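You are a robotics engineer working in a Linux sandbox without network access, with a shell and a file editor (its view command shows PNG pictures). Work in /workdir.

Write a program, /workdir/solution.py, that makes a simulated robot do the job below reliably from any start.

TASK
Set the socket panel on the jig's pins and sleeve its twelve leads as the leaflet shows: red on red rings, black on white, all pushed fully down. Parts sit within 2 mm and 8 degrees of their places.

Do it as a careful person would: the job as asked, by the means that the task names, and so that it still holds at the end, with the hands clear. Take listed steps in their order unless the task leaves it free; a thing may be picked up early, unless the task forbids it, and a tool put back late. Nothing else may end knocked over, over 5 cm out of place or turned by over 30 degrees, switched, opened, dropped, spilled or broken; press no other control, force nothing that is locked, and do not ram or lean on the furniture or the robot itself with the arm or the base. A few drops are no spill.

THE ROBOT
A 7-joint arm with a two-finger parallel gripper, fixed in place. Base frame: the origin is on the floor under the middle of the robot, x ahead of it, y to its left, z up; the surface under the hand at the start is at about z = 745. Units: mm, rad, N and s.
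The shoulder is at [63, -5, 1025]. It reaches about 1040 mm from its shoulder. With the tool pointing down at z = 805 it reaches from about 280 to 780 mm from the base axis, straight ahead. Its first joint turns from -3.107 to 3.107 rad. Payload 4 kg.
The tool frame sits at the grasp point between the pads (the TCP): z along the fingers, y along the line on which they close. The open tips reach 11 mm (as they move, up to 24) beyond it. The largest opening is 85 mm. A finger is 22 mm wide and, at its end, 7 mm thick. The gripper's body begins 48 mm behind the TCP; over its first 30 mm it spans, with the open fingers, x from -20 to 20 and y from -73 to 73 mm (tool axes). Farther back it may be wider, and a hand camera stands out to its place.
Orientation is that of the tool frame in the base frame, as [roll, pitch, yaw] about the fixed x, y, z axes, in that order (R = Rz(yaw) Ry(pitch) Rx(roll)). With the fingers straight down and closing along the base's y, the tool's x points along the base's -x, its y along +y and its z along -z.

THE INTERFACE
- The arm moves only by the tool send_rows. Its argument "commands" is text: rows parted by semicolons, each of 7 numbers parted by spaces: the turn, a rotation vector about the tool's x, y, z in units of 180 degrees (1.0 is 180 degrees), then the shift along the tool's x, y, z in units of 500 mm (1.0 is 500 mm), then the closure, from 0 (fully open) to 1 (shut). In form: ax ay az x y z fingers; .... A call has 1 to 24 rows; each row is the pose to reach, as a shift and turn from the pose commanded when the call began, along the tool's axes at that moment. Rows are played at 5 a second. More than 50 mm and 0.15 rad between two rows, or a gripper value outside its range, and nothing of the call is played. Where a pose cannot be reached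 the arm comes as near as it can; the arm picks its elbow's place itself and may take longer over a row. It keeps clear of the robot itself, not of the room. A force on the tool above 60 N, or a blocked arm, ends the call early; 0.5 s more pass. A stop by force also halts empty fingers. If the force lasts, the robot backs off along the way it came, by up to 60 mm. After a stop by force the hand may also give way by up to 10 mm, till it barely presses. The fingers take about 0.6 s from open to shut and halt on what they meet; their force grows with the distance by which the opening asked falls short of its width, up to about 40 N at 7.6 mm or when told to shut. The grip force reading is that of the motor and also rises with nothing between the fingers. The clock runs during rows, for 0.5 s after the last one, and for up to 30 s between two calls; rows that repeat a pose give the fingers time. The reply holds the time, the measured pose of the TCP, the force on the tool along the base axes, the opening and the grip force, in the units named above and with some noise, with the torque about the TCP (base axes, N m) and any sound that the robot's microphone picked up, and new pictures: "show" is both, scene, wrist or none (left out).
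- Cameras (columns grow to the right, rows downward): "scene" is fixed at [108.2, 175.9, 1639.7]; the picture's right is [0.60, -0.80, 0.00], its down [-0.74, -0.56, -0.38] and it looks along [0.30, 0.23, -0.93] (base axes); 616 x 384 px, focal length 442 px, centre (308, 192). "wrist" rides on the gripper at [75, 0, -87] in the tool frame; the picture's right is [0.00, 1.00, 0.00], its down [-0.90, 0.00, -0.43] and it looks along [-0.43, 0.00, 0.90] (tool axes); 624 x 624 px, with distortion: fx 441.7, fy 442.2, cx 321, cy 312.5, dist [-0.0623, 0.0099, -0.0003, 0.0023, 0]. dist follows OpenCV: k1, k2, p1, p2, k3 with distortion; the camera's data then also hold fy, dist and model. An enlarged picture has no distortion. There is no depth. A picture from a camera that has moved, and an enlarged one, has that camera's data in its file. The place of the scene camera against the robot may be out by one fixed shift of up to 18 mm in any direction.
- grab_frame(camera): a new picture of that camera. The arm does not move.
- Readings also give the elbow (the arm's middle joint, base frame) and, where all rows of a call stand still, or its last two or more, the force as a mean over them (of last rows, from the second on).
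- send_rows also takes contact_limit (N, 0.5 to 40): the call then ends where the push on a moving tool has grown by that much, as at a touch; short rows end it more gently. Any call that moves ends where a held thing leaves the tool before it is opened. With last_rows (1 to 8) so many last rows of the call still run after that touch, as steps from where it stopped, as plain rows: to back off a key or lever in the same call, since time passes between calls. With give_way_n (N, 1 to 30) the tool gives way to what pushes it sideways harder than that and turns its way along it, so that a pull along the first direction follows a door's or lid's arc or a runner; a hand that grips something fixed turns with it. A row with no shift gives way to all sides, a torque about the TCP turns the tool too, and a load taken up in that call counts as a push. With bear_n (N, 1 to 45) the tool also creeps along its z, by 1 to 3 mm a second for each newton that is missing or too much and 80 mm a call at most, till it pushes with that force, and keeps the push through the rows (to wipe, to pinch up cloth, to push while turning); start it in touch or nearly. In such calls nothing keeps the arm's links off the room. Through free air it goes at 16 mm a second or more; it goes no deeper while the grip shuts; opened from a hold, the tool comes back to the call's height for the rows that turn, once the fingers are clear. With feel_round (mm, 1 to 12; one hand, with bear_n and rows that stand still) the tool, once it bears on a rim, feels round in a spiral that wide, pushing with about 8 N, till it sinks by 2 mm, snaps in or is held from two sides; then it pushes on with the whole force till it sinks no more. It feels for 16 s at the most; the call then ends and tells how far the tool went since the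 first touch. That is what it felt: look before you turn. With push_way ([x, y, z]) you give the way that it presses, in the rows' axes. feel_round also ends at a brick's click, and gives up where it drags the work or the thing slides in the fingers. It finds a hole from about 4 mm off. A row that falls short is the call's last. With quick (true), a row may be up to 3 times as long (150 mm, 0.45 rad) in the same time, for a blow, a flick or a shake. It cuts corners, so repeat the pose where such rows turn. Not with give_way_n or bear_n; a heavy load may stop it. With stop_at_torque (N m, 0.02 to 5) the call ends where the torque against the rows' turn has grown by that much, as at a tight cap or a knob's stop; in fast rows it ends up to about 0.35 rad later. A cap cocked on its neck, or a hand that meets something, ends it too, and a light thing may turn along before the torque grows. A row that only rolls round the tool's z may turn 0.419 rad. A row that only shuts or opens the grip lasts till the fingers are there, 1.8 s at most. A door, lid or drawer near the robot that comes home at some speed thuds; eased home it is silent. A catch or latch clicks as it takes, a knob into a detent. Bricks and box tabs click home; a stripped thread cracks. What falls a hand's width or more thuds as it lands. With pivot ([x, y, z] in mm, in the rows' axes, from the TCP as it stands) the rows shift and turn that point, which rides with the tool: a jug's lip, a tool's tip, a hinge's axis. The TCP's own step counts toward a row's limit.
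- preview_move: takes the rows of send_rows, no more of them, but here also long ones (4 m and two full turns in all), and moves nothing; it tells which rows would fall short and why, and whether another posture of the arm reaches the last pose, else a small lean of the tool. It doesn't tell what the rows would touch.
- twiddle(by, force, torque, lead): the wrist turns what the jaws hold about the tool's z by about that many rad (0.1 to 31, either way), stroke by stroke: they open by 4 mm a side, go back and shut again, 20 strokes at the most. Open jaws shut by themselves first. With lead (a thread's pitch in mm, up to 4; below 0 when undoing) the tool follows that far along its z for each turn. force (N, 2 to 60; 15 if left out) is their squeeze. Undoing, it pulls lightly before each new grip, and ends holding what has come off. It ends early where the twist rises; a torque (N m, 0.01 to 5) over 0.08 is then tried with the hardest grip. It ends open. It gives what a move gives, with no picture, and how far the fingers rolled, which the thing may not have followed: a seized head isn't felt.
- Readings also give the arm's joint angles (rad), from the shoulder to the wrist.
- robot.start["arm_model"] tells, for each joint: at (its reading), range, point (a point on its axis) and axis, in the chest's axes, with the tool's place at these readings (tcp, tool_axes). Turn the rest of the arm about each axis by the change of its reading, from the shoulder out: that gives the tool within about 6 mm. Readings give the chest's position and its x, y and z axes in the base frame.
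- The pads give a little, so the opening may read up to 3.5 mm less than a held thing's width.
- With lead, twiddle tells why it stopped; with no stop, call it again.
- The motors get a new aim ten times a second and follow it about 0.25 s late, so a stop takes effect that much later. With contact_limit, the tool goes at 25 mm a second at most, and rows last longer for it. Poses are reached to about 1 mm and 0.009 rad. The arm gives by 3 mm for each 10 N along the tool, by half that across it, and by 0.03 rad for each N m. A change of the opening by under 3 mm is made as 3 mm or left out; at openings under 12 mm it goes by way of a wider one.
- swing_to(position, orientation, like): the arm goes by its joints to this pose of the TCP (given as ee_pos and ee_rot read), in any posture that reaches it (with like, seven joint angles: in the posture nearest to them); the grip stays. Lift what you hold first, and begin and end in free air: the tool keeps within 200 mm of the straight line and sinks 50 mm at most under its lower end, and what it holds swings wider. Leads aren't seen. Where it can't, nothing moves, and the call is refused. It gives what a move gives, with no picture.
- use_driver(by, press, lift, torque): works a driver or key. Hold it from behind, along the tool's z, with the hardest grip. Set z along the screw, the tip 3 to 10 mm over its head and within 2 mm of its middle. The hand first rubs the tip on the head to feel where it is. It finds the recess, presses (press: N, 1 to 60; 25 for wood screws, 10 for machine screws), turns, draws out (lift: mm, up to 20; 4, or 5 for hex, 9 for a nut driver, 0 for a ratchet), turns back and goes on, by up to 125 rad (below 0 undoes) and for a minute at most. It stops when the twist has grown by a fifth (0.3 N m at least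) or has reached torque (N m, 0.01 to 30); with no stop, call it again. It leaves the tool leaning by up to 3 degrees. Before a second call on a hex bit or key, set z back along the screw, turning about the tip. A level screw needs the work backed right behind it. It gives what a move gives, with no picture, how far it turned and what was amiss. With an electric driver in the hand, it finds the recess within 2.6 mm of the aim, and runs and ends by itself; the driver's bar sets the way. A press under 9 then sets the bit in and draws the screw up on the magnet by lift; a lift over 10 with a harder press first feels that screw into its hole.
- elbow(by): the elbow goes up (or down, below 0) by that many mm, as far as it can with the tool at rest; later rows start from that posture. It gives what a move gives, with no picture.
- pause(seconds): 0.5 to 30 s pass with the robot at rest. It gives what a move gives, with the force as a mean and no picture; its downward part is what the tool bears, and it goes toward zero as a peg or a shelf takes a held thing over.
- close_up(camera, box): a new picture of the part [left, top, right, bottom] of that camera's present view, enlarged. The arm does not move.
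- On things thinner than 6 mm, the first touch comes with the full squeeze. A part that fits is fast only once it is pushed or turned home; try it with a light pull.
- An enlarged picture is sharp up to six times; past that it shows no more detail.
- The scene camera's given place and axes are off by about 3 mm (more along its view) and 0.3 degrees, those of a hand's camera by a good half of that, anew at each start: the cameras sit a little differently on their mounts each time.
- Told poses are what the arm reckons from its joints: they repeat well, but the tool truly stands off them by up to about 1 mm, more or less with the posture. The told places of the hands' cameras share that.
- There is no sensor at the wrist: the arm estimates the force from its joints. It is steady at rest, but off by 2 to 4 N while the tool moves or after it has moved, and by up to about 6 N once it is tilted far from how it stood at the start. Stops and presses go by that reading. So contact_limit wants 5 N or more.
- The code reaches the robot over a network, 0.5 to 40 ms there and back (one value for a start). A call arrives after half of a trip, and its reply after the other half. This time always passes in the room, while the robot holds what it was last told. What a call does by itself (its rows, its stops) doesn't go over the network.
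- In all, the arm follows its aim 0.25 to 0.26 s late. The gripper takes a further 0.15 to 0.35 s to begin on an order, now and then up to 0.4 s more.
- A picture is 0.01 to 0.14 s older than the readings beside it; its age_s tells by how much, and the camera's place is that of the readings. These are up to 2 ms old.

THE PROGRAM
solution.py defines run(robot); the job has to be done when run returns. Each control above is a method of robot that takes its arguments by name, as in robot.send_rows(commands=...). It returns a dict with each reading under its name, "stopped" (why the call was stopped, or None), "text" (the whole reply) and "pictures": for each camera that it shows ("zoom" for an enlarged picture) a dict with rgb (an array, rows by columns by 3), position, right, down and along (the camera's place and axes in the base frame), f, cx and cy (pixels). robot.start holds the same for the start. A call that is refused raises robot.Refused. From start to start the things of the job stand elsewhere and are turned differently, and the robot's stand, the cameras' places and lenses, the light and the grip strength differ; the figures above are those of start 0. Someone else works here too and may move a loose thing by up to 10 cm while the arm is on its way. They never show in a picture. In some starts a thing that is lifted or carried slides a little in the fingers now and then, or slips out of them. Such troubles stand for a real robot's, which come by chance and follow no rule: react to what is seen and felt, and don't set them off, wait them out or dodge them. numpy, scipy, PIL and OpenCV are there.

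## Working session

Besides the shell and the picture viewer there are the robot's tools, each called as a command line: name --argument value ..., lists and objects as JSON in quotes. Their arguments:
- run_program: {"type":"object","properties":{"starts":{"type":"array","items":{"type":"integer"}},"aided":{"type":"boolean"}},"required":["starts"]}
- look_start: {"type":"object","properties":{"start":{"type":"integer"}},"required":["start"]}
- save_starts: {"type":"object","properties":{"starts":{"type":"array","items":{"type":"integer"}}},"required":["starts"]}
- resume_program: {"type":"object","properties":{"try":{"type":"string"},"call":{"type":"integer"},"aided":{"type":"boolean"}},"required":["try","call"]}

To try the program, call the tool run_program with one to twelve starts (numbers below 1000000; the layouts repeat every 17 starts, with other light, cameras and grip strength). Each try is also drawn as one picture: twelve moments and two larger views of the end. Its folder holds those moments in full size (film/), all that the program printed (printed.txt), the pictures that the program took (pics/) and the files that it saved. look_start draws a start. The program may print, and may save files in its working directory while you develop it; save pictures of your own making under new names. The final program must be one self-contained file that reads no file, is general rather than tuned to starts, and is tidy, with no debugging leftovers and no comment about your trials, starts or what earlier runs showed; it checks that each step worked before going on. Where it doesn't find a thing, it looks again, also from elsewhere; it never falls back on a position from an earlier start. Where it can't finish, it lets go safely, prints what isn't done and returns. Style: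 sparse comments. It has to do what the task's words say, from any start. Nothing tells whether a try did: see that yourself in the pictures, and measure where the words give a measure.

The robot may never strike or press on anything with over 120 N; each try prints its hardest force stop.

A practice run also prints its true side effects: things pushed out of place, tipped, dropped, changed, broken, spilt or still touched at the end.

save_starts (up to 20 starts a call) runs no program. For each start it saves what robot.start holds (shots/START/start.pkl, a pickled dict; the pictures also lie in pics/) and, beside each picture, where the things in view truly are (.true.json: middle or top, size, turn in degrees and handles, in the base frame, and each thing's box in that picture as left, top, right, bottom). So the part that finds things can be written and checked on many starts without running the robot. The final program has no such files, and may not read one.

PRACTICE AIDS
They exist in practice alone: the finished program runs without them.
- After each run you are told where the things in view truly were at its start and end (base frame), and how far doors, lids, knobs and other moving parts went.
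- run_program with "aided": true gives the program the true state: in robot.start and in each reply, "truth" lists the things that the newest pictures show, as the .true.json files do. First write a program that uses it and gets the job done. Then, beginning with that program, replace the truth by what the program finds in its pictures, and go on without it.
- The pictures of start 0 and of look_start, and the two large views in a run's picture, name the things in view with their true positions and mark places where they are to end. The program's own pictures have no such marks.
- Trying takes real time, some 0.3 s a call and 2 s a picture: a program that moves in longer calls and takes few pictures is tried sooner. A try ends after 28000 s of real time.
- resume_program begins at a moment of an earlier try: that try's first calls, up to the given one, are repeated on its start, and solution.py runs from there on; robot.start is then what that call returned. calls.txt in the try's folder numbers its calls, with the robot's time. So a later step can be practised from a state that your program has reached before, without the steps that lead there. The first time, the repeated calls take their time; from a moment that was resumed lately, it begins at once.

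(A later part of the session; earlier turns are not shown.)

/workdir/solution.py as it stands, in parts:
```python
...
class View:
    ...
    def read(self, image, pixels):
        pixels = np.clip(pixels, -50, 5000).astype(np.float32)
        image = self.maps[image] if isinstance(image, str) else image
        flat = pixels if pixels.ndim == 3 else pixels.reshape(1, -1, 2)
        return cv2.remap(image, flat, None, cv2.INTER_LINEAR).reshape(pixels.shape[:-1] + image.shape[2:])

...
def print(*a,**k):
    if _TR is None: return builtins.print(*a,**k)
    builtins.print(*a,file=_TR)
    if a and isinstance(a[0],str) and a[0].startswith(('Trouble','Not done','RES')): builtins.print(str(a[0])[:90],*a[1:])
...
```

```bash
cd /workdir && cat src/h_job.py
```

```text
# ---------------------------------------------------------------- the job

SEARCH_SPOTS = ((-45, 0), (45, 0), (0, -140), (-180, -80), (180, -80), (-180, 70), (180, 70), (0, 90),
                (-340, -100), (340, -100), (-340, 80), (340, 80), (-150, -230), (150, -230))


class Job:
    def __init__(self, robot):
        self.robot, self.arm, self.world = robot, Arm(robot), World()
        self.seated, self.colours, self.pressed, self.held = False, None, set(), None

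    # ------------------------------------------------------------ moving and looking

    def go(self, *goals, load=()):
        """Moves to the first of the goals that the arm can reach from here, and returns it."""
        arm = self.arm
        arm.mend_aim()
        if arm.joints[5] < -1:
            arm.unfold()
        for _ in range(3):
            for goal in goals:
                for path in itertools.islice(routes(arm, self.world, goal, load), 5):
                    if arm.can_follow(path):
                        arm.play(path + path[-1:] * 2)
                        return goal
            arm.unfold() if arm.folded() else arm.raise_elbow()
        raise Trouble('there is no way for the arm')

    def look_down(self, point, height, leans=(0, 0.25, 0.5)):
        """A picture of a point from about so high above it."""
        self.go(*plan_looks(self.arm, self.world, point, height, leans))
        self.arm.grip(OPEN)
        return self.arm.look()

    def find_bench(self):
        arm = self.arm
        scene = View(self.robot.start['pictures']['scene'])
        ahead = arm.azimuth(scene.at_height(scene.centre + scene.axes[2], TABLE))
        for radius, turn in itertools.product((500, 400), (0, 0.45, -0.45, -0.9, -1.35)):
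            azimuth = min(ahead + turn, MAST_AZIMUTH - 0.4)
            if arm.folded():
                arm.unfold()
            arm.move(np.r_[arm.shoulder[:2] + radius * direction(azimuth)[:2], HIGH, azimuth, rad(20)])
            arm.raise_elbow()
            self.world.jig = find_jig([arm.look()])
            if self.world.jig is not None:
                return
        raise Trouble('the jig was not found')

    def survey(self, shift=(0, 0)):
        """Looks over the whole work place from high up."""
        arm, world = self.arm, self.world
        side = np.sign(to_local(world.jig, arm.position)[0]) or 1
        views = []
        for x in (260 * side, 0, -260 * side):
            point = to_world(world.jig, [x + shift[0], shift[1] - 70, 0])
            goal = np.r_[point[:2], TABLE + 335, arm.azimuth(point), rad(20)]
            arm.move(goal) if world.grid is None else self.go(goal)
            arm.grip(OPEN)
            views.append(arm.look())
        self.refit_jig(views, 5)
        if world.grid is None:
            world.leaflet, world.plates = find_leaflet(views), find_plates(views, world.jig)
        if not self.seated:
            world.panel = find_panel(views, world.jig, 450, TABLE + PANEL_HEIGHT + 4)
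        if world.grid is None:
            world.map_clutter(views)
        world.sleeves = find_sleeves(views, world)

    def refit_jig(self, views, reach):
        place, share = fit(views, JIG_OUTLINE, 'white', np.r_[self.world.jig[:2], JIG_TOP, self.world.jig[3], 0],
                           [reach, reach, 0, 0.03, 0], (reach, 2, 1, 0.6))
        in_sight = np.mean([view.sees(to_world(place, JIG_OUTLINE[:, 0])).mean() for view in views])
        if not self.seated and share > 0.6 and in_sight > 0.3:
            self.world.jig = place
            return True
        return False

    def inspect(self, point):
        """Takes a close look from above, or aslant at a standing sleeve, and renews what is known round a point."""
        world = self.world
        aslant = any(sleeve.upright and apart(sleeve.place, point) < 10 for sleeve in world.sleeves)
        view = self.look_down(np.r_[point[:2], TABLE], 230, (0.35, 0.5) if aslant else (0, 0.25, 0.5))
        self.refit_jig([view], 4)
        if self.seated and apart(point, world.panel) < 100 and view.sees(world.leads()).mean() > 0.6:
            self.refit_panel(view)
        for i, (place, size, count) in enumerate(world.plates):
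            if view.sees(to_world(place, corners(size))).sum() >= 3:
                place, share = fit([view], rectangle(size), 'white', place, [3, 3, 0, 0.02, 0], (4, 2, 1))
                if share > 0.6:
                    world.plates[i] = place, size, count
        around = np.r_[circle(np.zeros(3), 14, 8)[:, 0], np.zeros((1, 3))]
        world.sleeves = [sleeve for sleeve in world.sleeves
                         if apart(sleeve.place, point) > 110 or not view.sees(sleeve.place[:3] + around).all()]
        for sleeve in world.sleeves:
            sleeve.inspected = False
        for sleeve in find_sleeves([view], world):
            if all(apart(sleeve.place, other.place) > 6 for other in world.sleeves):
                sleeve.inspected = apart(sleeve.place, point) < 70
                world.sleeves.append(sleeve)

    # ------------------------------------------------------------ loose sleeves

    def sight(self, sleeve):
        """Measures a sleeve from where the hand is; returns whether it is still as it was thought to lie."""
        view = self.arm.zoom(sleeve.place[:3], 55)
        place, _ = fit([view], sleeve_outline, sleeve.colour, sleeve.place, [4, 4, 0, 0.2, 0], (6, 3.5, 2))
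        place, share = fit([view], sleeve_outline, sleeve.colour, place, [1, 1, 0, 0.1, 0], (1.5, 0.8, 0.5))
        if share < 0.45 or not shows_sleeve([view], place, sleeve.colour):
            return None
        return place

    def take_sleeve(self, sleeve, grasp):
        arm = self.arm
        self.go(grasp.hand(sleeve.place) + UP * HOVER)
        arm.grip(grasp.opening)
        place = self.sight(sleeve)
        if place is None or apart(place, sleeve.place) > (3 if sleeve.inspected else 6):
            return False
        reach = fingertip(grasp.width) - fingertip(grasp.opening)
        height, touched = arm.lower(grasp.hand(place), TIP, (24, 16), (8, 3, -7))
        if not touched or height + reach > 1.5:
            arm.rise(HOVER - height)
            return False
        arm.rise(0.6 + reach)
        arm.grip(grasp.shut)
        if not max(5, grasp.shut + 1.5) < arm.width < 23:
            arm.grip(grasp.opening)
            arm.rise(HOVER)
            return False
        self.held = sleeve, grasp
        self.world.sleeves.remove(sleeve)
        arm.rise(HOVER)
        arm.grip(0)
        if arm.width < 5:
            raise Trouble('a sleeve slipped out of the fingers')
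        return True

    def lay_down(self):
        arm, world = self.arm, self.world
        sleeve, grasp = self.held
        if sleeve.upright:
            grasp = Grasp(0, rad(45), 0, 0, 2 * SLEEVE_RADIUS, 9, SLEEVE_RADIUS - 0.5)
        elif arm.width < 9 and abs(np.sin(grasp.turn)) > 0.1:
            grasp = Grasp(0, grasp.tilt, grasp.ahead, 0, 2 * SLEEVE_RADIUS, 9, grasp.depth)
        place = plan_sleeve_spot(arm, world, grasp, sleeve.place)
        self.go(grasp.hand(place) + UP * 40)
        arm.lower(grasp.hand(place), TIP, (7,), (-7,))
        arm.rise(0.5)
        self.let_go(round(arm.width) + 9)
        world.sleeves.append(Sleeve(sleeve.colour, place))
        arm.rise(HOVER)

    def let_go(self, opening):
        self.held = None
        self.arm.grip(opening)

    def roll_out(self, sleeve, hand, shift):
        arm = self.arm
        self.go(hand + UP * HOVER)
        arm.grip(0)
        place = self.sight(sleeve)
        if place is not None and apart(place, sleeve.place) < 3:
            hand[:2] += place[:2] - sleeve.place[:2]
            height, touched = arm.lower(hand, TIP, (17, 10), (4, -7))
            if touched and abs(height) < 2.5:
                arm.rise(-2)
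                arm.move(arm.aim + shift, 1.5)
            arm.rise(HOVER, 6)
        self.inspect(sleeve.place + shift / 2)

    def sweep_out(self, sleeve, hand, shift):
        self.go(hand + UP * 40)
        self.arm.grip(SWEEP_OPENING)
        place = self.sight(sleeve)
        if place is not None and apart(place, sleeve.place) < 3:
            hand[:2] += place[:2] - sleeve.place[:2]
            self.shove(hand, shift, (30, 24), min(6 + 2 * len(self.world.tries(sleeve)), 16))
        self.inspect(sleeve.place + shift / 2)

    def shove(self, hand, shift, heights, force):
        """Comes down beside a thing and slides it along, unless it jams."""
        arm = self.arm
        if not arm.lower(hand, TIP, heights, (0,))[1]:
            arm.play(line(arm.aim, arm.aim + shift, 2.5), contact_limit=force)
            arm.move(arm.aim - 4 * unit(shift))
        arm.rise(HOVER, 10)

    def choose(self, sleeves, keep):
        """The sleeve that is best to take next, and the grasp for it if there is one."""
        world, plans = self.world, []
        for sleeve in sorted(sleeves, key=lambda sleeve: len(world.tries(sleeve))):
            grasps = upright_grasps() if sleeve.upright else sleeve_grasps()
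            grasp = plan_grasp(self.arm, world, sleeve, sleeve.place, grasps, world.tries(sleeve))
            worth = -1 if grasp is None else min(grasp.margin, ROOMY) + 3 * (keep and grasp.ready)
            plans.append((worth - len(world.tries(sleeve)), sleeve, grasp))
            if plans[-1][0] >= ROOMY + 3 * keep:
                break
        return max(plans, key=lambda plan: plan[0])[1:]

    def handle(self, sleeves, keep):
        """One step towards having one of the sleeves in the hand; returns whether it is there and ready."""
        arm, world = self.arm, self.world
        sleeve, grasp = self.choose(sleeves, keep)
        world.failures.append((sleeve.place, None))
        if (grasp is None or grasp.margin < ROOMY) and not sleeve.inspected:
            self.inspect(sleeve.place)
            same = [other for other in world.sleeves if other.colour == sleeve.colour and apart(other.place, sleeve.place) < 8]
            if not same:
                return False
            sleeve, grasp = self.choose(same, keep)
        wedged = grasp is None or grasp.margin < SNUG
        on_panel = self.seated and sleeve.place[2] > world.panel[2] and world.floor(sleeve.place, 5) == world.panel[2]
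        sweeps = wedged and on_panel and plan_sweeps(arm, world, sleeve)
        roll = wedged and not sweeps and not sleeve.upright and plan_roll(arm, world, sleeve)
        if on_panel and (sweeps or roll or grasp):  # working between the leads may loosen their sleeves
            self.pressed.clear()
        if sweeps:
            self.sweep_out(sleeve, *sweeps[(len(world.tries(sleeve)) - 1) % len(sweeps)])
        elif roll:
            self.roll_out(sleeve, *roll)
        elif grasp is None:
            sleeve.inspected = False
        else:
            world.failures[-1] = sleeve.place, grasp
            if not self.take_sleeve(sleeve, grasp):
                self.inspect(sleeve.place)
                return False
            world.failures = [failure for failure in world.failures if apart(failure[0], sleeve.place) > 12]
            if keep and grasp.ready and arm.width < 9:
                return True
            self.lay_down()
        return False

    def fetch(self, colour):
        for _ in range(30):
            sleeves = [sleeve for sleeve in self.world.sleeves if sleeve.colour == colour]
            if not sleeves:
                self.search(colour)
            elif self.handle(sleeves, True):
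                return
        raise Trouble(f'no {colour} sleeve could be taken')

    def search(self, colour):
        """Looks again for a sleeve: from high up, then from close by, spot after spot."""
        world = self.world
        self.survey()
        spots = list(to_world(world.jig, [[x, y, 0] for x, y in SEARCH_SPOTS]))
        for _ in range(3 * len(spots)):
            seen = [sleeve for sleeve in world.sleeves if sleeve.colour == colour]
            if any(sleeve.inspected for sleeve in seen):
                return
            if seen:
                self.inspect(seen[0].place)
            elif spots:
                with contextlib.suppress(Trouble):
                    self.inspect(spots.pop(0))
        raise Trouble(f'no {colour} sleeve was found')

    def clear_jig(self):
        world, checked = self.world, False
        for _ in range(40):
            left = [sleeve for sleeve in world.sleeves if sleeve.place[2] > JIG_BASE and len(world.tries(sleeve)) < 8 and
                    (np.abs(to_local(world.jig, sleeve.place[:3])[:2]) < np.divide(JIG_SIZE, 2) + 4).all()]
            if left:
                self.handle(left, False)
            elif checked:
                return
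            else:
                self.inspect(world.jig)
            checked = not left
        raise Trouble('the jig could not be cleared')

    # ------------------------------------------------------------ the panel

    def fit_rings(self, view, guess, spread, reaches):
        """Fits the panel by as much of its rings as its sleeves leave in sight."""
        bare = copy.copy(view)
        bare.free = view.free.copy()
        bare.hide(self.world.cores(guess), SLEEVE_RADIUS + 1)
        return fit([bare], RINGS_OUTLINE, 'ring', guess, spread, reaches)

    def sight_panel(self, guess):
        view = self.arm.look()
        place, _ = self.fit_rings(view, np.r_[guess, 0][:6], [5, 5, 4, 0.06, 0.06, 0.08], (6, 3.5, 2))
        place, share = self.fit_rings(view, place, [1, 1, 1.5, 0.02, 0.03, 0.04], (1.5, 0.8, 0.5))
        if share < 0.55 or turned_to_dark([view], place, 'black', 1) is not place:
            return None
        return place

    def search_panel(self):
        """Looks from close by for a panel that the survey missed or saw askew."""
        world = self.world
        spots = [world.panel] * (world.panel is not None) + [to_world(world.jig, [x, y, 0]) for x, y in ((0, 0), *SEARCH_SPOTS[2:])]
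        for _ in range(len(spots) + 4):
            with contextlib.suppress(Trouble):
                spot = spots.pop(0) if spots else world.jig
                view = self.look_down(np.r_[spot[:2], TABLE], 270)
                world.panel = find_panel([view], spot, 240, JIG_TOP)
                if world.panel is not None:
                    return self.inspect(world.panel)
                for row in spot_sockets(view, spot, 240):
                    if not world.behind_leaflet(view, row[:3]) and self.right_panel(row):
                        spots.insert(0, row)
                        break
        raise Trouble('the panel was not found')

    def right_panel(self, row):
        """Looks at a row of sockets from both sides and, if it is the toppled panel, tips that back."""
        arm = self.arm
        panel, agreement = fit_toppled([self.look_down(to_world(row, [0, y, 0]), 250) for y in (50, -50)], row)
        paths = plan_righting(arm, self.world, panel) if agreement > 0.55 else []
        if not paths:
            return False
        above = self.go(*(path[0] + UP * HOVER for path in paths))
< truncated lines 317-336 >
...         columns = world.columns()
            grasps = [grasp for grasp in panel_grasps(world.panel)
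                      if askew or usable(arm, world, columns, grasp.hand(seat), grasp.opening)]
            grasp = plan_grasp(arm, world, world.panel, world.panel, grasps, failed)
            if grasp is None:
                self.free_panel()
                continue
            if not askew:
                self.go(grasp.hand(seat) + UP * 35)
                arm.grip(OPEN)
                pins, share = fit([arm.look()], JIG_OUTLINE, 'white', world.jig, [3, 3, 3, 0.02, 0], (4, 2, 1, 0.6))
                if share > 0.3:
                    seat = pins + UP * BOARD
            if not self.take_panel(grasp):
                failed.append(grasp)
            elif askew:
                self.lay_panel()
                self.survey()
            elif self.set_panel(grasp, seat):
                return
        raise Trouble('the panel could not be seated')

    def free_panel(self):
        """Takes a sleeve out of the fingers' way, or slides the panel away from what it stands against."""
        arm, world = self.arm, self.world
        near = [sleeve for sleeve in world.sleeves if apart(sleeve.place, world.panel) < 90 and len(world.tries(sleeve)) < 3]
        bare = copy.copy(world)
        bare.sleeves = []
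        if near and plan_grasp(arm, bare, world.panel, world.panel, panel_grasps(world.panel)):
            return self.handle(near, False)
        self.go(plan_shove(arm, world)[0] + UP * HOVER)
        arm.grip(SHOVE_OPENING)
        place = self.sight_panel(world.panel)
        if place is not None:
            world.panel = levelled(place)
            hand, shift = plan_shove(arm, world)
            self.go(hand + UP * 30)
            self.shove(hand, shift, (22,), 8)
        self.survey()

    def take_panel(self, grasp):
        arm, world = self.arm, self.world
        self.go(grasp.hand(world.panel) + UP * HOVER)
        arm.grip(grasp.opening)
        place = self.sight_panel(world.panel)
        if place is None:
            self.survey()
            return False
        world.panel = place = levelled(place)
        height, touched = arm.lower(grasp.hand(place), TIP, (30, 16), (0,))
        if not touched or height < grasp.depth - 5.5:
            if touched:
                arm.rise(2.5)
            arm.grip(0)
            if 30 < arm.width < 55:
                self.held, world.panel = (place, grasp), None
                arm.rise(HOVER - 15, 10)
                return True
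            arm.grip(grasp.opening)
        arm.rise(HOVER)
        self.inspect(place)
        return False

    def set_panel(self, grasp, seat):
        """Lowers the panel onto the pins, lets go, and returns whether it is then seen to sit on them."""
        arm, world = self.arm, self.world
        self.go(grasp.hand(seat) + UP * 24, load=[panel_load(seat, grasp)])
        place = seat + UP * 24
        for nudge in ((0, 0), (0, 0), (1.2, 0), (-1.2, 0), (0, 1.2), (0, -1.2)):
            place = self.sight_panel(place)
            if place is None or abs(place[5]) > 0.12:
                raise Trouble('the panel is not seen level in the hand')
            point, turn = (place[:3] - arm.position) @ arm.axes, wrap(arm.place[3] - place[3])
            goal = hand_at(to_world(seat, [*nudge, 0]), point, seat[3] + turn, arm.place[4] - place[4] * np.cos(turn))
            height, touched = arm.lower(goal, point, (20, 14, 10.5), (-6,))
            if touched and 1.5 < height < 7.5:
                arm.feel(arm.aim - UP * (height + 8), 1.0, 12)
            place = self.sight_panel(np.r_[arm.where(point), seat[3:]])
            if place is not None and sits_on(place, seat):
                break
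            arm.rise(24 - height, 6)
            place = seat + UP * 24
        else:
            raise Trouble('the panel does not go onto the pins')
        self.let_go(grasp.opening)
        arm.rise(35, 8)
        world.panel = self.sight_panel(seat)
        return world.panel is not None and sits_on(world.panel, seat)

    def lay_panel(self):
        arm = self.arm
        taken, grasp = self.held
        hand = grasp.hand(plan_panel_spot(arm, self.world, grasp, taken))
        self.go(hand + UP * 50, load=[panel_load(taken, grasp)])
        arm.lower(hand, TIP, (35,), (-10,))
        self.let_go(grasp.opening + 8)
        arm.rise(HOVER, 10)

    def read_rings(self):
        """Glare pales a red ring, so each counts by its reddest look from several sides."""
        world = self.world
        rings = circle(np.zeros(3), RING - 1.7, 16)[:, 0]
        redness = np.full(len(LEADS), -1.0)
        for count, (x, y) in enumerate(((70, -30), (-70, -30), (0, -110), (0, 30), (140, 0), (-140, 0))):
            view = self.look_down(to_world(world.panel, [x, y, 0]), 200)
            place, share = fit([view], RINGS_OUTLINE, 'ring', world.panel[:5], [3, 3, 0, 0.02, 0], (4, 2, 1))
            for i, lead in enumerate(to_world(place, LEADS)):
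                if share > 0.5 and view.sees(lead + rings).all():
                    redness[i] = max(redness[i], np.median(view.sample('red', lead + rings)))
            if count and redness.min() > -1 and (redness > 0.17).sum() == SLEEVES['red']:
                return ['red' if value > 0.17 else 'black' for value in redness]
        raise Trouble('the colours of the rings could not be read')

    # ------------------------------------------------------------ sleeving

    def refit_panel(self, view):
        world = self.world
        place, _ = self.fit_rings(view, np.r_[world.panel[:4], 0], [3, 3, 0, 0.003, 0], (4.5, 2.5))
        place, share = self.fit_rings(view, place, [1, 1, 1, 0.005, 0], (1.5, 0.8, 0.5))
        tipped, _ = self.fit_rings(view, np.r_[place, 0], [1, 1, 2, 0.02, 0.03, 0.05], (3, 1.5, 1))
        if share < 0.4 or abs(tipped[4]) > 0.027 or abs(tipped[5]) > 0.08 or apart(place, world.jig) > 7:
            raise Trouble('the panel is not seen level on its pins')
        world.panel = place

    def sight_lead(self, index):
        """Measures a lead's foot anew by the rings round it, and tells whether it wears its sleeve."""
        view = self.arm.zoom(self.world.leads()[index], 90)
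        self.refit_panel(view)
        lead = self.world.leads()[index]
        return lead, stands_at(view, lead, self.colours[index])

    def check_leads(self):
        """Renews which leads wear their sleeves, by a slanting look that tells a sleeve from its ring."""
        world = self.world
        view = self.look_down(world.panel, 170, (0.5, 0.6, 0.4))
        try:
            self.refit_panel(view)
        except Trouble:
            self.seated = False
            raise
        for index, lead in enumerate(world.leads()):
            if view.sees(lead + np.array([[0, 0, 0], [0, 0, RESTING]])).all():
                worn = stands_at(view, lead, self.colours[index])
                world.sleeved = world.sleeved | {index} if worn else world.sleeved - {index}
        self.pressed &= world.sleeved

    def sight_held(self, colour):
        """The lower end of the held sleeve in the tool's axes and the hand's tilt that sets it upright."""
        arm = self.arm
        view = arm.zoom(arm.where(HELD), 30)
        image = view.maps[colour] - 0.5 * view.rgb[..., 1] / view.level
        fits = [fit([view], sleeve_outline, image, np.r_[arm.where(HELD + [ahead, 0, 0]), arm.place[3], arm.place[4] - PICK_TILT],
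                    [0.4, 0.4, 1.5, 0, 0.1], (reach, 1, 0.8, 0.4)) for ahead, reach in ((0.5, 1), (2, 1), (-1, 1), (0, 3))]
        place, share = max(fits, key=lambda result: result[1])
        mouth = (to_world(place, [-SLEEVE_LENGTH / 2, 0, 0]) - arm.position) @ arm.axes
        tilt = arm.place[4] + np.pi / 2 - place[4]
        if share < 0.4 or abs(tilt - MOUNT_TILT) > 0.2 or np.linalg.norm(mouth - MOUTH) > 4.5:
            return None
        return mouth, tilt

    def has_entered(self, lead, colour):
        held = self.sight_held(colour)
        if held is None:
            return False
        mouth = self.arm.where(held[0])
        return apart(mouth, lead) < 2.2 and mouth[2] < lead[2] + LEAD_HEIGHT - 2

    def mount(self, index, colour):
        """Slips the held sleeve over a lead, or lays it down again where that does not work."""
        arm, world = self.arm, self.world
        waiting = self.go(*plan_mount(arm, world, world.leads()[index]))
        heading = waiting[3]
        for nudge in (0, 1.3, -1.3, 2.5, -2.5):
            held = self.sight_held(colour)
            if held is None:  # once more, against another background
                self.go(waiting + np.r_[25 * direction(heading), 0, 0])
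                held = self.sight_held(colour)
                self.go(waiting)
            if held is None:
                break
            (mouth, tilt), (lead, worn) = held, self.sight_lead(index)
            if worn:
                world.sleeved.add(index)
                break
            goal = hand_at(lead + nudge * direction(heading) + [0, 0, LEAD_HEIGHT], mouth, heading, tilt)
            depth = free_depth(world.columns(), goal)
            if not depth:
                break
            height, touched = arm.lower(goal, mouth, (12, 7, 3), (-depth,))
            if height < -3 and (not touched or self.has_entered(lead, colour)):
                self.let_go(12)
                world.sleeved.add(index)
                arm.rise(12 - height, 6)
                arm.move(arm.aim + np.r_[-25 * direction(heading), 0, 0])
                if not self.sight_lead(index)[1]:
                    raise Trouble(f'a {colour} sleeve missed its lead')
                return
            arm.rise(12 - height, 5)
            self.go(waiting)
        self.lay_down()

    def press(self, index):
        """Pushes a sleeve home with the edge of the shut fingertips on its rim, beside the lead."""
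        arm, world = self.arm, self.world
        columns, top = world.columns(), np.array([0, 0, RESTING])
        hands = [hand_at(world.leads()[index] + top, PRESS_POINT, world.panel[3] + rad(turn), 0) for turn in (45, 135, -45, -135)]
        hands = [hand for hand in hands if usable(arm, world, columns, hand, 0, 20)]
        hands.sort(key=lambda hand: abs(arm.unwrapped(hand)[3] - arm.aim[3]))
        heading = self.go(*(hand + UP * 15 for hand in hands))[3]
        arm.grip(0)
        (lead, worn), nudge = self.sight_lead(index), 0.0
        if not worn:
            raise Trouble('a sleeve is gone from its lead')
        for _ in range(6):
            goal = hand_at(lead + top + nudge * direction(heading), PRESS_POINT, heading, 0)
            height, touched = arm.lower(goal, PRESS_POINT, (9, 5), (-9,))
            home = touched and -2.8 < height < 1.3 and self.push(lead[2] + RESTING)
            self.back_off(goal[2] + 15)
            if home and 'pop' not in arm.reply['text']:
                self.pressed.add(index)
                return
            nudge += -0.7 if touched and height > 0.8 else 0.6
        raise Trouble('a sleeve does not go home')

    def push(self, rim):
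        """Bears down from a touch, harder and harder; returns whether the sleeve snapped home or was home already."""
        arm = self.arm
        while arm.reply['force'][2] < 50 and arm.position[2] - arm.aim[2] < 32:
            arm.play(line(arm.aim, arm.aim - UP * (2 if arm.reply['force'][2] > 33 else 6), 1.5))
            if 'snap' in arm.reply['text']:
                return True
            if arm.where(PRESS_POINT)[2] < rim - 4:
                return False
        return arm.where(PRESS_POINT)[2] < rim - 1.2

    def back_off(self, height):
        """Eases the push and draws back before rising, since fingers that rub on a sleeve or lead lift the panel."""
        arm = self.arm
        eased = np.r_[arm.position, arm.aim[3:]] + UP * 0.8
        clear = eased - np.r_[3 * direction(arm.aim[3]), 0, 0]
        above = np.r_[clear[:2], height, clear[3:]]
        arm.play(line(arm.aim, eased, 8) + [eased, clear, clear] + line(clear, above, 8) + [above] * 2)

    # ------------------------------------------------------------ all of it

    def work(self):
        world = self.world
        if world.jig is None:
            self.find_bench()
        if self.seated and self.colours:
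            self.check_leads()
        self.survey()
        if not self.seated:
            self.seat_panel()
            self.seated = True
            if self.colours:
                self.check_leads()
        self.colours = self.colours or self.read_rings()
        self.clear_jig()
        self.sleeve_all()
        self.check_leads()
        if len(self.pressed) < len(LEADS):
            raise Trouble('a sleeve is not seen on its lead')

    def sleeve_all(self):
        world = self.world
        for colour in SLEEVES:
            for index in [i for i in range(len(LEADS)) if self.colours[i] == colour]:
                for _ in range(4):
                    if index not in world.sleeved:
                        self.fetch(colour)
                        self.mount(index, colour)
                if index not in world.sleeved:
                    raise Trouble(f'a {colour} sleeve could not be put on')
            for index in sorted(world.sleeved - self.pressed):
                self.press(index)

    def stand_clear(self):
        """Lifts the hand and puts down what it holds."""
        arm = self.arm
        if self.held and (arm.width < 4 or 'left the tool' in str(arm.reply['stopped'])):
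            self.let_go(self.held[1].opening)
        arm.rise(max(0, TABLE + 110 - arm.aim[2]))
        if self.held:
            self.lay_down() if isinstance(self.held[0], Sleeve) else self.lay_panel()

    def withdraw(self):
        with contextlib.suppress(Trouble):
            self.stand_clear()
        if self.held:
            self.arm.feel(np.r_[self.arm.aim[:2], TABLE, self.arm.aim[3:]], 4)
            self.let_go(OPEN if self.arm.width > 30 else round(self.arm.width) + 9)
            self.stand_clear()
        if self.world.grid is not None:
            self.go(*plan_looks(self.arm, self.world, self.world.jig, 280, (0.25, 0, 0.5)))

    def report(self):
        if not self.seated:
            print('Not done: the panel is not on the pins.')
        if len(self.pressed) < len(LEADS):
            print(f'Not done: {len(LEADS) - len(self.world.sleeved)} leads are bare and '
                  f'{len(self.world.sleeved - self.pressed)} sleeves are not pushed home.')


def run(robot):
    job, setbacks = Job(robot), []
    while setbacks.count(len(job.world.sleeved)) < 7:
        try:
            job.stand_clear()
            job.work()
            break
        except Exception as trouble:
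            print(f'Trouble: {trouble}.')
            setbacks.append(len(job.world.sleeved))
    try:
        job.withdraw()
    except Exception as trouble:
        print(f'Trouble: {trouble}.')
    job.report()
```

```bash
cd /workdir && cat src/*.py > solution.py && python - <<'E'
import ast,re,collections
src=open('solution.py').read()
t=ast.parse(src)
names=[]
for n in ast.walk(t):
    if isinstance(n,(ast.FunctionDef,ast.ClassDef)): names.append(n.name)
for n in t.body:
    if isinstance(n,ast.Assign):
        for x in ast.walk(n.targets[0]):
            if isinstance(x,ast.Name): names.append(x.id)
    if isinstance(n,(ast.Import,ast.ImportFrom)):
        for a in n.names: names.append((a.asname or a.name).split('.')[0])
for n in sorted(set(names)):
    c=len(re.findall(r'\b'+re.escape(n)+r'\b',src))
    if c<2 and not n.startswith('__'): print('unused',n)
print([ (i+1,l) for i,l in enumerate(src.splitlines()) if 'print(' in l or 'open(' in l or 'truth' in l])
print(max(len(l) for l in src.splitlines()))
E
python -m pyflakes solution.py 2>&1 | head; grep -n '#' solution.py | grep -v -- '-----' | head -60
```

```text
unused run
[(1858, "            print('Not done: the panel is not on the pins.')"), (1860, "            print(f'Not done: {len(LEADS) - len(self.world.sleeved)} leads are bare and '"), (1872, "            print(f'Trouble: {trouble}.')"), (1877, "        print(f'Trouble: {trouble}.')")]
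135
python3.13: No module named pyflakes
637:        extra = int(np.linalg.norm(rows[0][:3]) * np.pi / 0.145)  # a stop may have left the hand rolled
689:                if touched and above() > 1.5 and not doubted:  # the force reading also jumps where a joint reverses
1023:    beside = np.maximum(np.subtract((5, 2), 1.5 * failed.count(None)), (1, -6))  # at last the fingers may brush the leaflet
1032:                # if the thing turns, the fingers must not shut on what stands between them
1066:    if near[2] > TABLE + PANEL_HEIGHT:  # it lay on something
1117:        if slant > 0.6 and end - along > 13:  # lying across, it would jam between the next two leads
1441:        if on_panel and (sweeps or roll or grasp):  # working between the leads may loosen their sleeves
1734:            if held is None:  # once more, against another background
```

```bash
cd /workdir && cat src/a_head.py src/e_arm.py
```

```text
"""Sets the socket panel on the jig's pins and sleeves its twelve leads.

Lengths are in mm. A place is [x, y, z, heading, tilt]. For the hand, heading is the way its x axis
points and tilt leans the fingers towards it; for a thing, they are those of its long axis, and a
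sixth number may give its roll about that axis.
"""
import contextlib
import copy
import functools
import itertools

import cv2
import numpy as np
from scipy.spatial.transform import Rotation

rad = np.radians
UP = np.array([0, 0, 1.0, 0, 0])

TABLE = 745.0
JIG_SIZE, JIG_BASE, JIG_TOP, PIN_TOP = (226, 82), TABLE + 12, TABLE + 25, TABLE + 33
BLOCK_SIZE, BLOCK_X, RIB_SIZE = (18, 50), 87, (144, 4)
PINS = np.array([[-84.5, -12, 0], [84.5, -12, 0]])
PLATES, PLATE_TOP = (((87, 89), 2), ((151, 89), 4)), TABLE + 10
PANEL_SIZE, PANEL_HEIGHT, BOARD = (180, 50), 11.75, 2.7
LEADS = np.array([[x, y, 0.0] for y in (-13, 13) for x in range(-65, 66, 26)])
LEAD_HEIGHT, RING, SOCKET_SIZE = 23.25, 6.25, (16, 11)
SLEEVE_LENGTH, SLEEVE_RADIUS, RESTING = 20.0, 3.5, 21.1
SLEEVES = {'red': 4, 'black': 8}
LEAFLET_WIDTH, LEAFLET_DEPTH, LEAFLET_HEIGHT, LEAFLET_LEAN = 420, 193, 265, rad(26)
CLUTTER_TOP, HIGH = TABLE + 130, TABLE + 355
OPEN = 85.0
MAST_AZIMUTH = 1.85


class Trouble(Exception):
    """A step did not work."""


def wrap(angle):
    return (angle + np.pi) % (2 * np.pi) - np.pi


def unit(v):
    return v / np.linalg.norm(v, axis=-1, keepdims=True)


def direction(heading):
    return np.array([np.cos(heading), np.sin(heading), 0.0])


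def axes(place):
    c, s, ct, st = np.cos(place[3]), np.sin(place[3]), np.cos(place[4]), np.sin(place[4])
    turn = np.array([[c * ct, -s, -c * st], [s * ct, c, -s * st], [st, 0, ct]])
    return turn if len(place) == 5 else turn @ Rotation.from_rotvec([place[5], 0, 0]).as_matrix()


def tool_axes(place):
    return axes(place) * [1, -1, -1]


def to_world(place, points):
    return np.asarray(points, float) @ axes(place).T + place[:3]


def to_local(place, points):
    return (np.asarray(points, float) - place[:3]) @ axes(place)


def tool_point(place, points):
    return np.asarray(points, float) @ tool_axes(place).T + place[:3]


def hand_at(point, held, heading, tilt):
    """The hand's place that puts the tool point `held` at `point`."""
    place = np.array([0, 0, 0, heading, tilt], float)
    place[:3] = point - tool_point(place, held)
    return place


def corners(size, centre=(0, 0), z=0.0):
    return np.array([[centre[0] + i * size[0] / 2, centre[1] + j * size[1] / 2, z]
                     for i, j in ((-1, -1), (1, -1), (1, 1), (-1, 1))])


def apart(a, b):
    return float(np.hypot(a[0] - b[0], a[1] - b[1]))


def fingertip(opening):
    """How far the fingertips reach beyond the TCP."""
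    return np.sqrt(57.15 ** 2 - (opening / 2 - 6) ** 2) - 33.05


# ---------------------------------------------------------------- the arm

def shell(x, y, z, spacing):
    """Points on the faces of a box in the tool's axes and of its mirror image."""
    lines = [np.linspace(a, b, int(abs(b - a) / spacing) + 2) for a, b in (x, y, z)]
    points = np.stack(np.meshgrid(*lines), -1).reshape(-1, 3)
    points = points[((points == points.min(axis=0)) | (points == points.max(axis=0))).any(axis=1)]
    return np.r_[points, points * [1, -1, 1]]


@functools.cache
def finger_points(opening, closed, spacing=1.5):
    """The room that the fingers take while they shut from one opening to another."""
    tip, half = fingertip(closed), opening / 2
    return np.r_[shell((-11, 11), (closed / 2, half + 7), (tip - 37, tip), spacing),
                 shell((-7.2, 7.2), (half + 7, half + 13.5), (tip - 37, fingertip(opening) - 5.2), spacing)]


@functools.cache
def linkage_points(opening):
    tip, half = fingertip(opening), opening / 2
    return np.r_[shell((-13, 13), (half, half + 17), (tip - 45, tip - 37), 5),
                 shell((-13, 13), (half * 0.75, half + 30), (tip - 60, tip - 45), 5),
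                 shell((-17, 17), (half * 0.6, 60 + opening / 7), (-66, tip - 62), 5)]


@functools.cache
def hand_points(opening):
    """The whole hand with its cameras, and the wrist."""
    a, z = np.meshgrid(np.linspace(0, 2 * np.pi, 24), np.arange(-80, -350, -15))
    radius = np.where(z > -230, 39, 52)
    camera = shell((0, 24), (0, 12.5), (-26, 0), 12) @ Rotation.from_euler('y', -25, degrees=True).as_matrix().T
    return np.r_[linkage_points(opening)[::5],
                 shell((-20, 20), (0, 64 + opening / 9), (-100, -50), 14),
                 shell((-53, -30), (0, 17), (-120, -83), 14),
                 shell((30, 82), (0, 46), (-165, -137), 14),
                 shell((30, 80), (0, 12.5), (-137, -98), 14),
                 camera + [68, 0, -92],
                 np.c_[(radius * np.cos(a)).ravel(), (radius * np.sin(a)).ravel(), z.ravel()]]


def line(start, end, step=35.0, turn=0.125):
    change = end - start
    count = max(1, int(np.ceil(max(np.linalg.norm(change[:3]) / step, np.hypot(change[3], change[4]) / turn))))
    return [start + change * (i + 1) / count for i in range(count)]


class Arm:
    """Keeps track of the pose last commanded, which all rows count from."""

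    def __init__(self, robot):
        self.robot = robot
        model = robot.start['arm_model']
        points = np.array(model['point']) @ np.array(robot.start['chest axes']) + robot.start['chest position']
        self.shoulder = np.r_[points[0, :2], points[1, 2]]
        self.links = (np.linalg.norm(points[3] - points[1]), np.linalg.norm(points[5] - points[3]),
                      np.linalg.norm(np.subtract(model['tcp'], model['point'][5])))
        self.low, self.high = np.array(model['range']).T
        self.opening, self.level, self.calibrated = OPEN, None, False
        self.note(robot.start)
        self.aim, self.aim_axes = self.place, self.axes
        self.lens = View(robot.start['pictures']['wrist']).seen_from(self.position, self.axes)

    def note(self, reply):
        self.reply, self.width, self.joints = reply, reply['width'], np.array(reply['joint angles'])
        self.position = np.array(reply['ee_pos'], float)
        self.axes = turn = Rotation.from_euler('xyz', reply['ee_rot']).as_matrix()
        self.place = np.r_[self.position, np.arctan2(turn[0, 1], -turn[1, 1]), np.arctan2(turn[2, 0], -turn[2, 2])]

    def mend_aim(self):
        """In free air, draws the kept pose towards the readings; it drifts a little with each stop."""
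        drift = Rotation.from_matrix(self.aim_axes.T @ self.axes).as_rotvec()
        self.aim_axes = self.aim_axes @ Rotation.from_rotvec(0.3 * drift).as_matrix()
        self.aim = self.aim + 0.3 * np.r_[self.position - self.aim[:3], 0, 0]

    def where(self, points):
        return np.asarray(points, float) @ self.axes.T + self.position

    def azimuth(self, place):
        return np.arctan2(place[1] - self.shoulder[1], place[0] - self.shoulder[0])

    def posture(self, place):
        """Joint angles for a place with the elbow up, and how far they are from the joints' ends."""
        upper, fore, hand = self.links
        turn = tool_axes(place)
        wrist = place[:3] - hand * turn[:, 2] - self.shoulder
        span = np.linalg.norm(wrist)
        if not abs(upper - fore) < span < upper + fore:
            return None, -1.0
        bend = np.arccos((span ** 2 - upper ** 2 - fore ** 2) / (2 * upper * fore))
        lean = np.arccos((span ** 2 + upper ** 2 - fore ** 2) / (2 * span * upper))
        side = unit(np.cross([0, 0, 1], wrist))
        swivel = np.linspace(-0.45, 0.45, 7)[:, None]
        z = np.cos(lean) * unit(wrist) + np.sin(lean) * (np.cos(swivel) * np.cross(unit(wrist), side) + np.sin(swivel) * side)
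        y = unit(np.cross(z, wrist))
        arm = Rotation.from_matrix(np.stack([np.cross(y, z), y, z], axis=2))
        rest = (arm * Rotation.from_rotvec([0, bend, 0])).inv() * Rotation.from_matrix(turn * [-1, -1, 1])
        a, b = arm.as_euler('ZYZ'), rest.as_euler('ZYZ')
        angles = np.c_[a[:, :2], -a[:, 2], np.full(len(a), bend), -b[:, 0], b[:, 1], -b[:, 2]]
        room = np.minimum(np.minimum(angles - self.low, self.high - angles).min(axis=1), angles[:, 5] - 0.1)
        room = np.minimum(room, min(bend - 0.25, MAST_AZIMUTH - np.arctan2(wrist[1], wrist[0])))
        best = np.argmax(np.minimum(room, 0.4) - 0.2 * np.abs(swivel[:, 0]))
        return angles[best], float(room[best])

    def unwrapped(self, goal):
        """The goal, with a heading that is reached from here without passing the end of the last joint."""
        def wound(place, joint):
            return self.azimuth(place) + joint + wrap(place[3] - self.azimuth(place) - joint)
        goal = np.array(goal, float)
        angles, _ = self.posture(goal)
        turn = wound(goal, 0 if angles is None else angles[6]) - wound(self.aim, self.joints[6])
        goal[3] = self.aim[3] + (wrap(turn) if abs(wrap(turn)) < 0.1 else turn)
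        return goal

    def commands(self, places):
        rows, turn = [], np.zeros(3)
        for place in places:
            short = Rotation.from_matrix(self.aim_axes.T @ tool_axes(place)).as_rotvec() / np.pi
            long = short * (1 - 2 / max(np.linalg.norm(short), 1e-6))
            turn = long if np.linalg.norm(turn) > 0.5 and long @ turn > short @ turn else short
            rows.append(np.r_[turn, (place[:3] - self.aim[:3]) @ self.aim_axes / 500])
        extra = int(np.linalg.norm(rows[0][:3]) * np.pi / 0.145)  # a stop may have left the hand rolled
        rows = [rows[0] * (i + 1) / (extra + 1) for i in range(extra)] + rows
        return '; '.join(' '.join(f'{v:.6f}' for v in (*row, 1 - self.opening / OPEN)) for row in rows)

    def can_follow(self, places):
        some = [places[i] for i in sorted(set(np.linspace(0, len(places) - 1, 22).round().astype(int)))]
        return not self.robot.preview_move(commands=self.commands(some)).get('would fall short')

    def play(self, places, **options):
        """Follows the places; returns False where a touch ended that."""
        for i in range(0, len(places), 22):
            part = places[i:i + 22]
            self.note(self.robot.send_rows(commands=self.commands(part), **options))
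            short = 'out of reach' in self.reply['text']
            if short or (self.reply['stopped'] and not options):
                self.aim, self.aim_axes = self.place, self.axes
                raise Trouble('the arm fell short' if short else f"the arm was stopped: {self.reply['stopped']}")
            way = part[-1] - self.aim
            way[3] = wrap(way[3])
            if self.reply['stopped'] and way[:3].any():
                self.aim = self.aim + way * ((self.position - self.aim[:3]) @ way[:3]) / (way[:3] @ way[:3])
            else:
                self.aim = part[-1].copy()
            self.aim_axes = tool_axes(self.aim)
            if self.reply['stopped']:
                return False
        return True

    def move(self, goal, step=35.0):
        places = line(self.aim, self.unwrapped(goal), step)
        self.play(places + places[-1:] * 2)

    def feel(self, goal, step=1.5, limit=6.0):
        """Moves slowly down to goal; returns whether something was touched on the way."""
        error = self.position - self.aim[:3]
        free = self.play(line(self.aim, self.unwrapped(goal), step), contact_limit=limit)
        return not free or (self.position - self.aim[:3] - error)[2] > 3

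    def lower(self, goal, point, free, feeling=()):
        """Comes down on goal by way of some heights, each step making up for the last one's error at a tool point.

        Returns how high above its goal that point is at the end, and whether something was touched.
        """
        def above():
            return (self.where(point) - tool_point(goal, point))[2]
        bias, touched, doubted = np.zeros(5), False, False
        for height in (*free, *feeling):
            wanted = goal + UP * height
            if height in free:
                touched = not self.play(line(self.aim, self.unwrapped(wanted + bias), 5) + [wanted + bias] * 2, contact_limit=15)
            else:
                touched = self.feel(wanted + bias)
                if touched and above() > 1.5 and not doubted:  # the force reading also jumps where a joint reverses
                    touched, doubted = self.feel(wanted + bias), True
            if touched:
                break
            bias[:3] += tool_point(wanted, point) - self.where(point)
            bias[3:] += wrap(wanted - self.place)[3:]
        return above(), touched

    def rise(self, height, step=15.0):
        self.move(self.aim + UP * height, step)

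    def swing(self, goal):
        angles = Rotation.from_matrix(tool_axes(goal)).as_euler('xyz')
        try:
            self.note(self.robot.swing_to(position=goal[:3].tolist(), orientation=angles.tolist(),
                                          like=self.posture(goal)[0].tolist()))
        except self.robot.Refused:
            return
        self.aim, self.aim_axes = self.place, self.axes

    def raise_elbow(self):
        wanted, _ = self.posture(self.aim)
        if wanted is not None and self.joints[1] > 0 and abs(self.joints[2] - wanted[2]) > 0.6:
            self.note(self.robot.elbow(by=300))

    def folded(self):
        return self.joints[1] < 0 or self.joints[5] < 0

    def unfold(self):
        """Swings a shoulder or wrist that is bent backwards round, high above the table."""
        with contextlib.suppress(Trouble):
            self.rise(max(0, HIGH + 20 - self.aim[2]), 35)
        for azimuth, radius in itertools.product(self.azimuth(self.aim) + np.array([0, 0.3, -0.3]), (500, 420, 340)):
            if self.folded() and self.aim[2] > CLUTTER_TOP + 50:
                self.swing(np.r_[self.shoulder[:2] + radius * direction(azimuth)[:2], HIGH + 20, azimuth, 0])

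    def grip(self, opening):
        if opening != self.opening:
            self.opening = opening
            self.play([self.aim] * 3)

    def mounted(self, view):
        """Places a view by the tool's own reading, so that what is seen and where the hand goes agree."""
        view.centre, view.axes = self.where(self.lens.centre), self.lens.axes @ self.axes.T
        return view

    def view(self, picture):
        view = self.mounted(View(picture, self.level))
        opening = max(0, round(self.width))
        view.hide(self.where(finger_points(opening, opening, 3)), 1.6)
        view.hide(self.where(np.r_[linkage_points(opening), shell((0, 19), (0, 32), (-60, -56), 4)]), 3)
        return view

    def look(self):
        picture = self.robot.grab_frame(camera='wrist')['pictures']['wrist']
        if not self.calibrated and self.width > OPEN - 1:
            self.calibrate(View(picture))
        return self.view(picture)

    def zoom(self, point, across):
        """An enlarged picture that spans about so many mm round a point."""
        lens = self.mounted(copy.copy(self.lens))
        half = np.clip(across / 2 * lens.scale(point), 52, lens.size.min() / 2)
        middle = np.clip(lens.project(point), half, lens.size - half)
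        frame = [int(v) for v in (*(middle - half), *(middle + half))]
        return self.view(self.robot.close_up(camera='wrist', box=frame)['pictures']['zoom'])

    def calibrate(self, view):
        """Takes the light level from a view of the table, and the camera's true place from the open fingers in it."""
        view.centre, view.axes, self.level = self.lens.centre, self.lens.axes, view.level
        offset = find_fingers([view])
        if offset is not None:
            self.lens.centre, self.calibrated = self.lens.centre - offset, True
```

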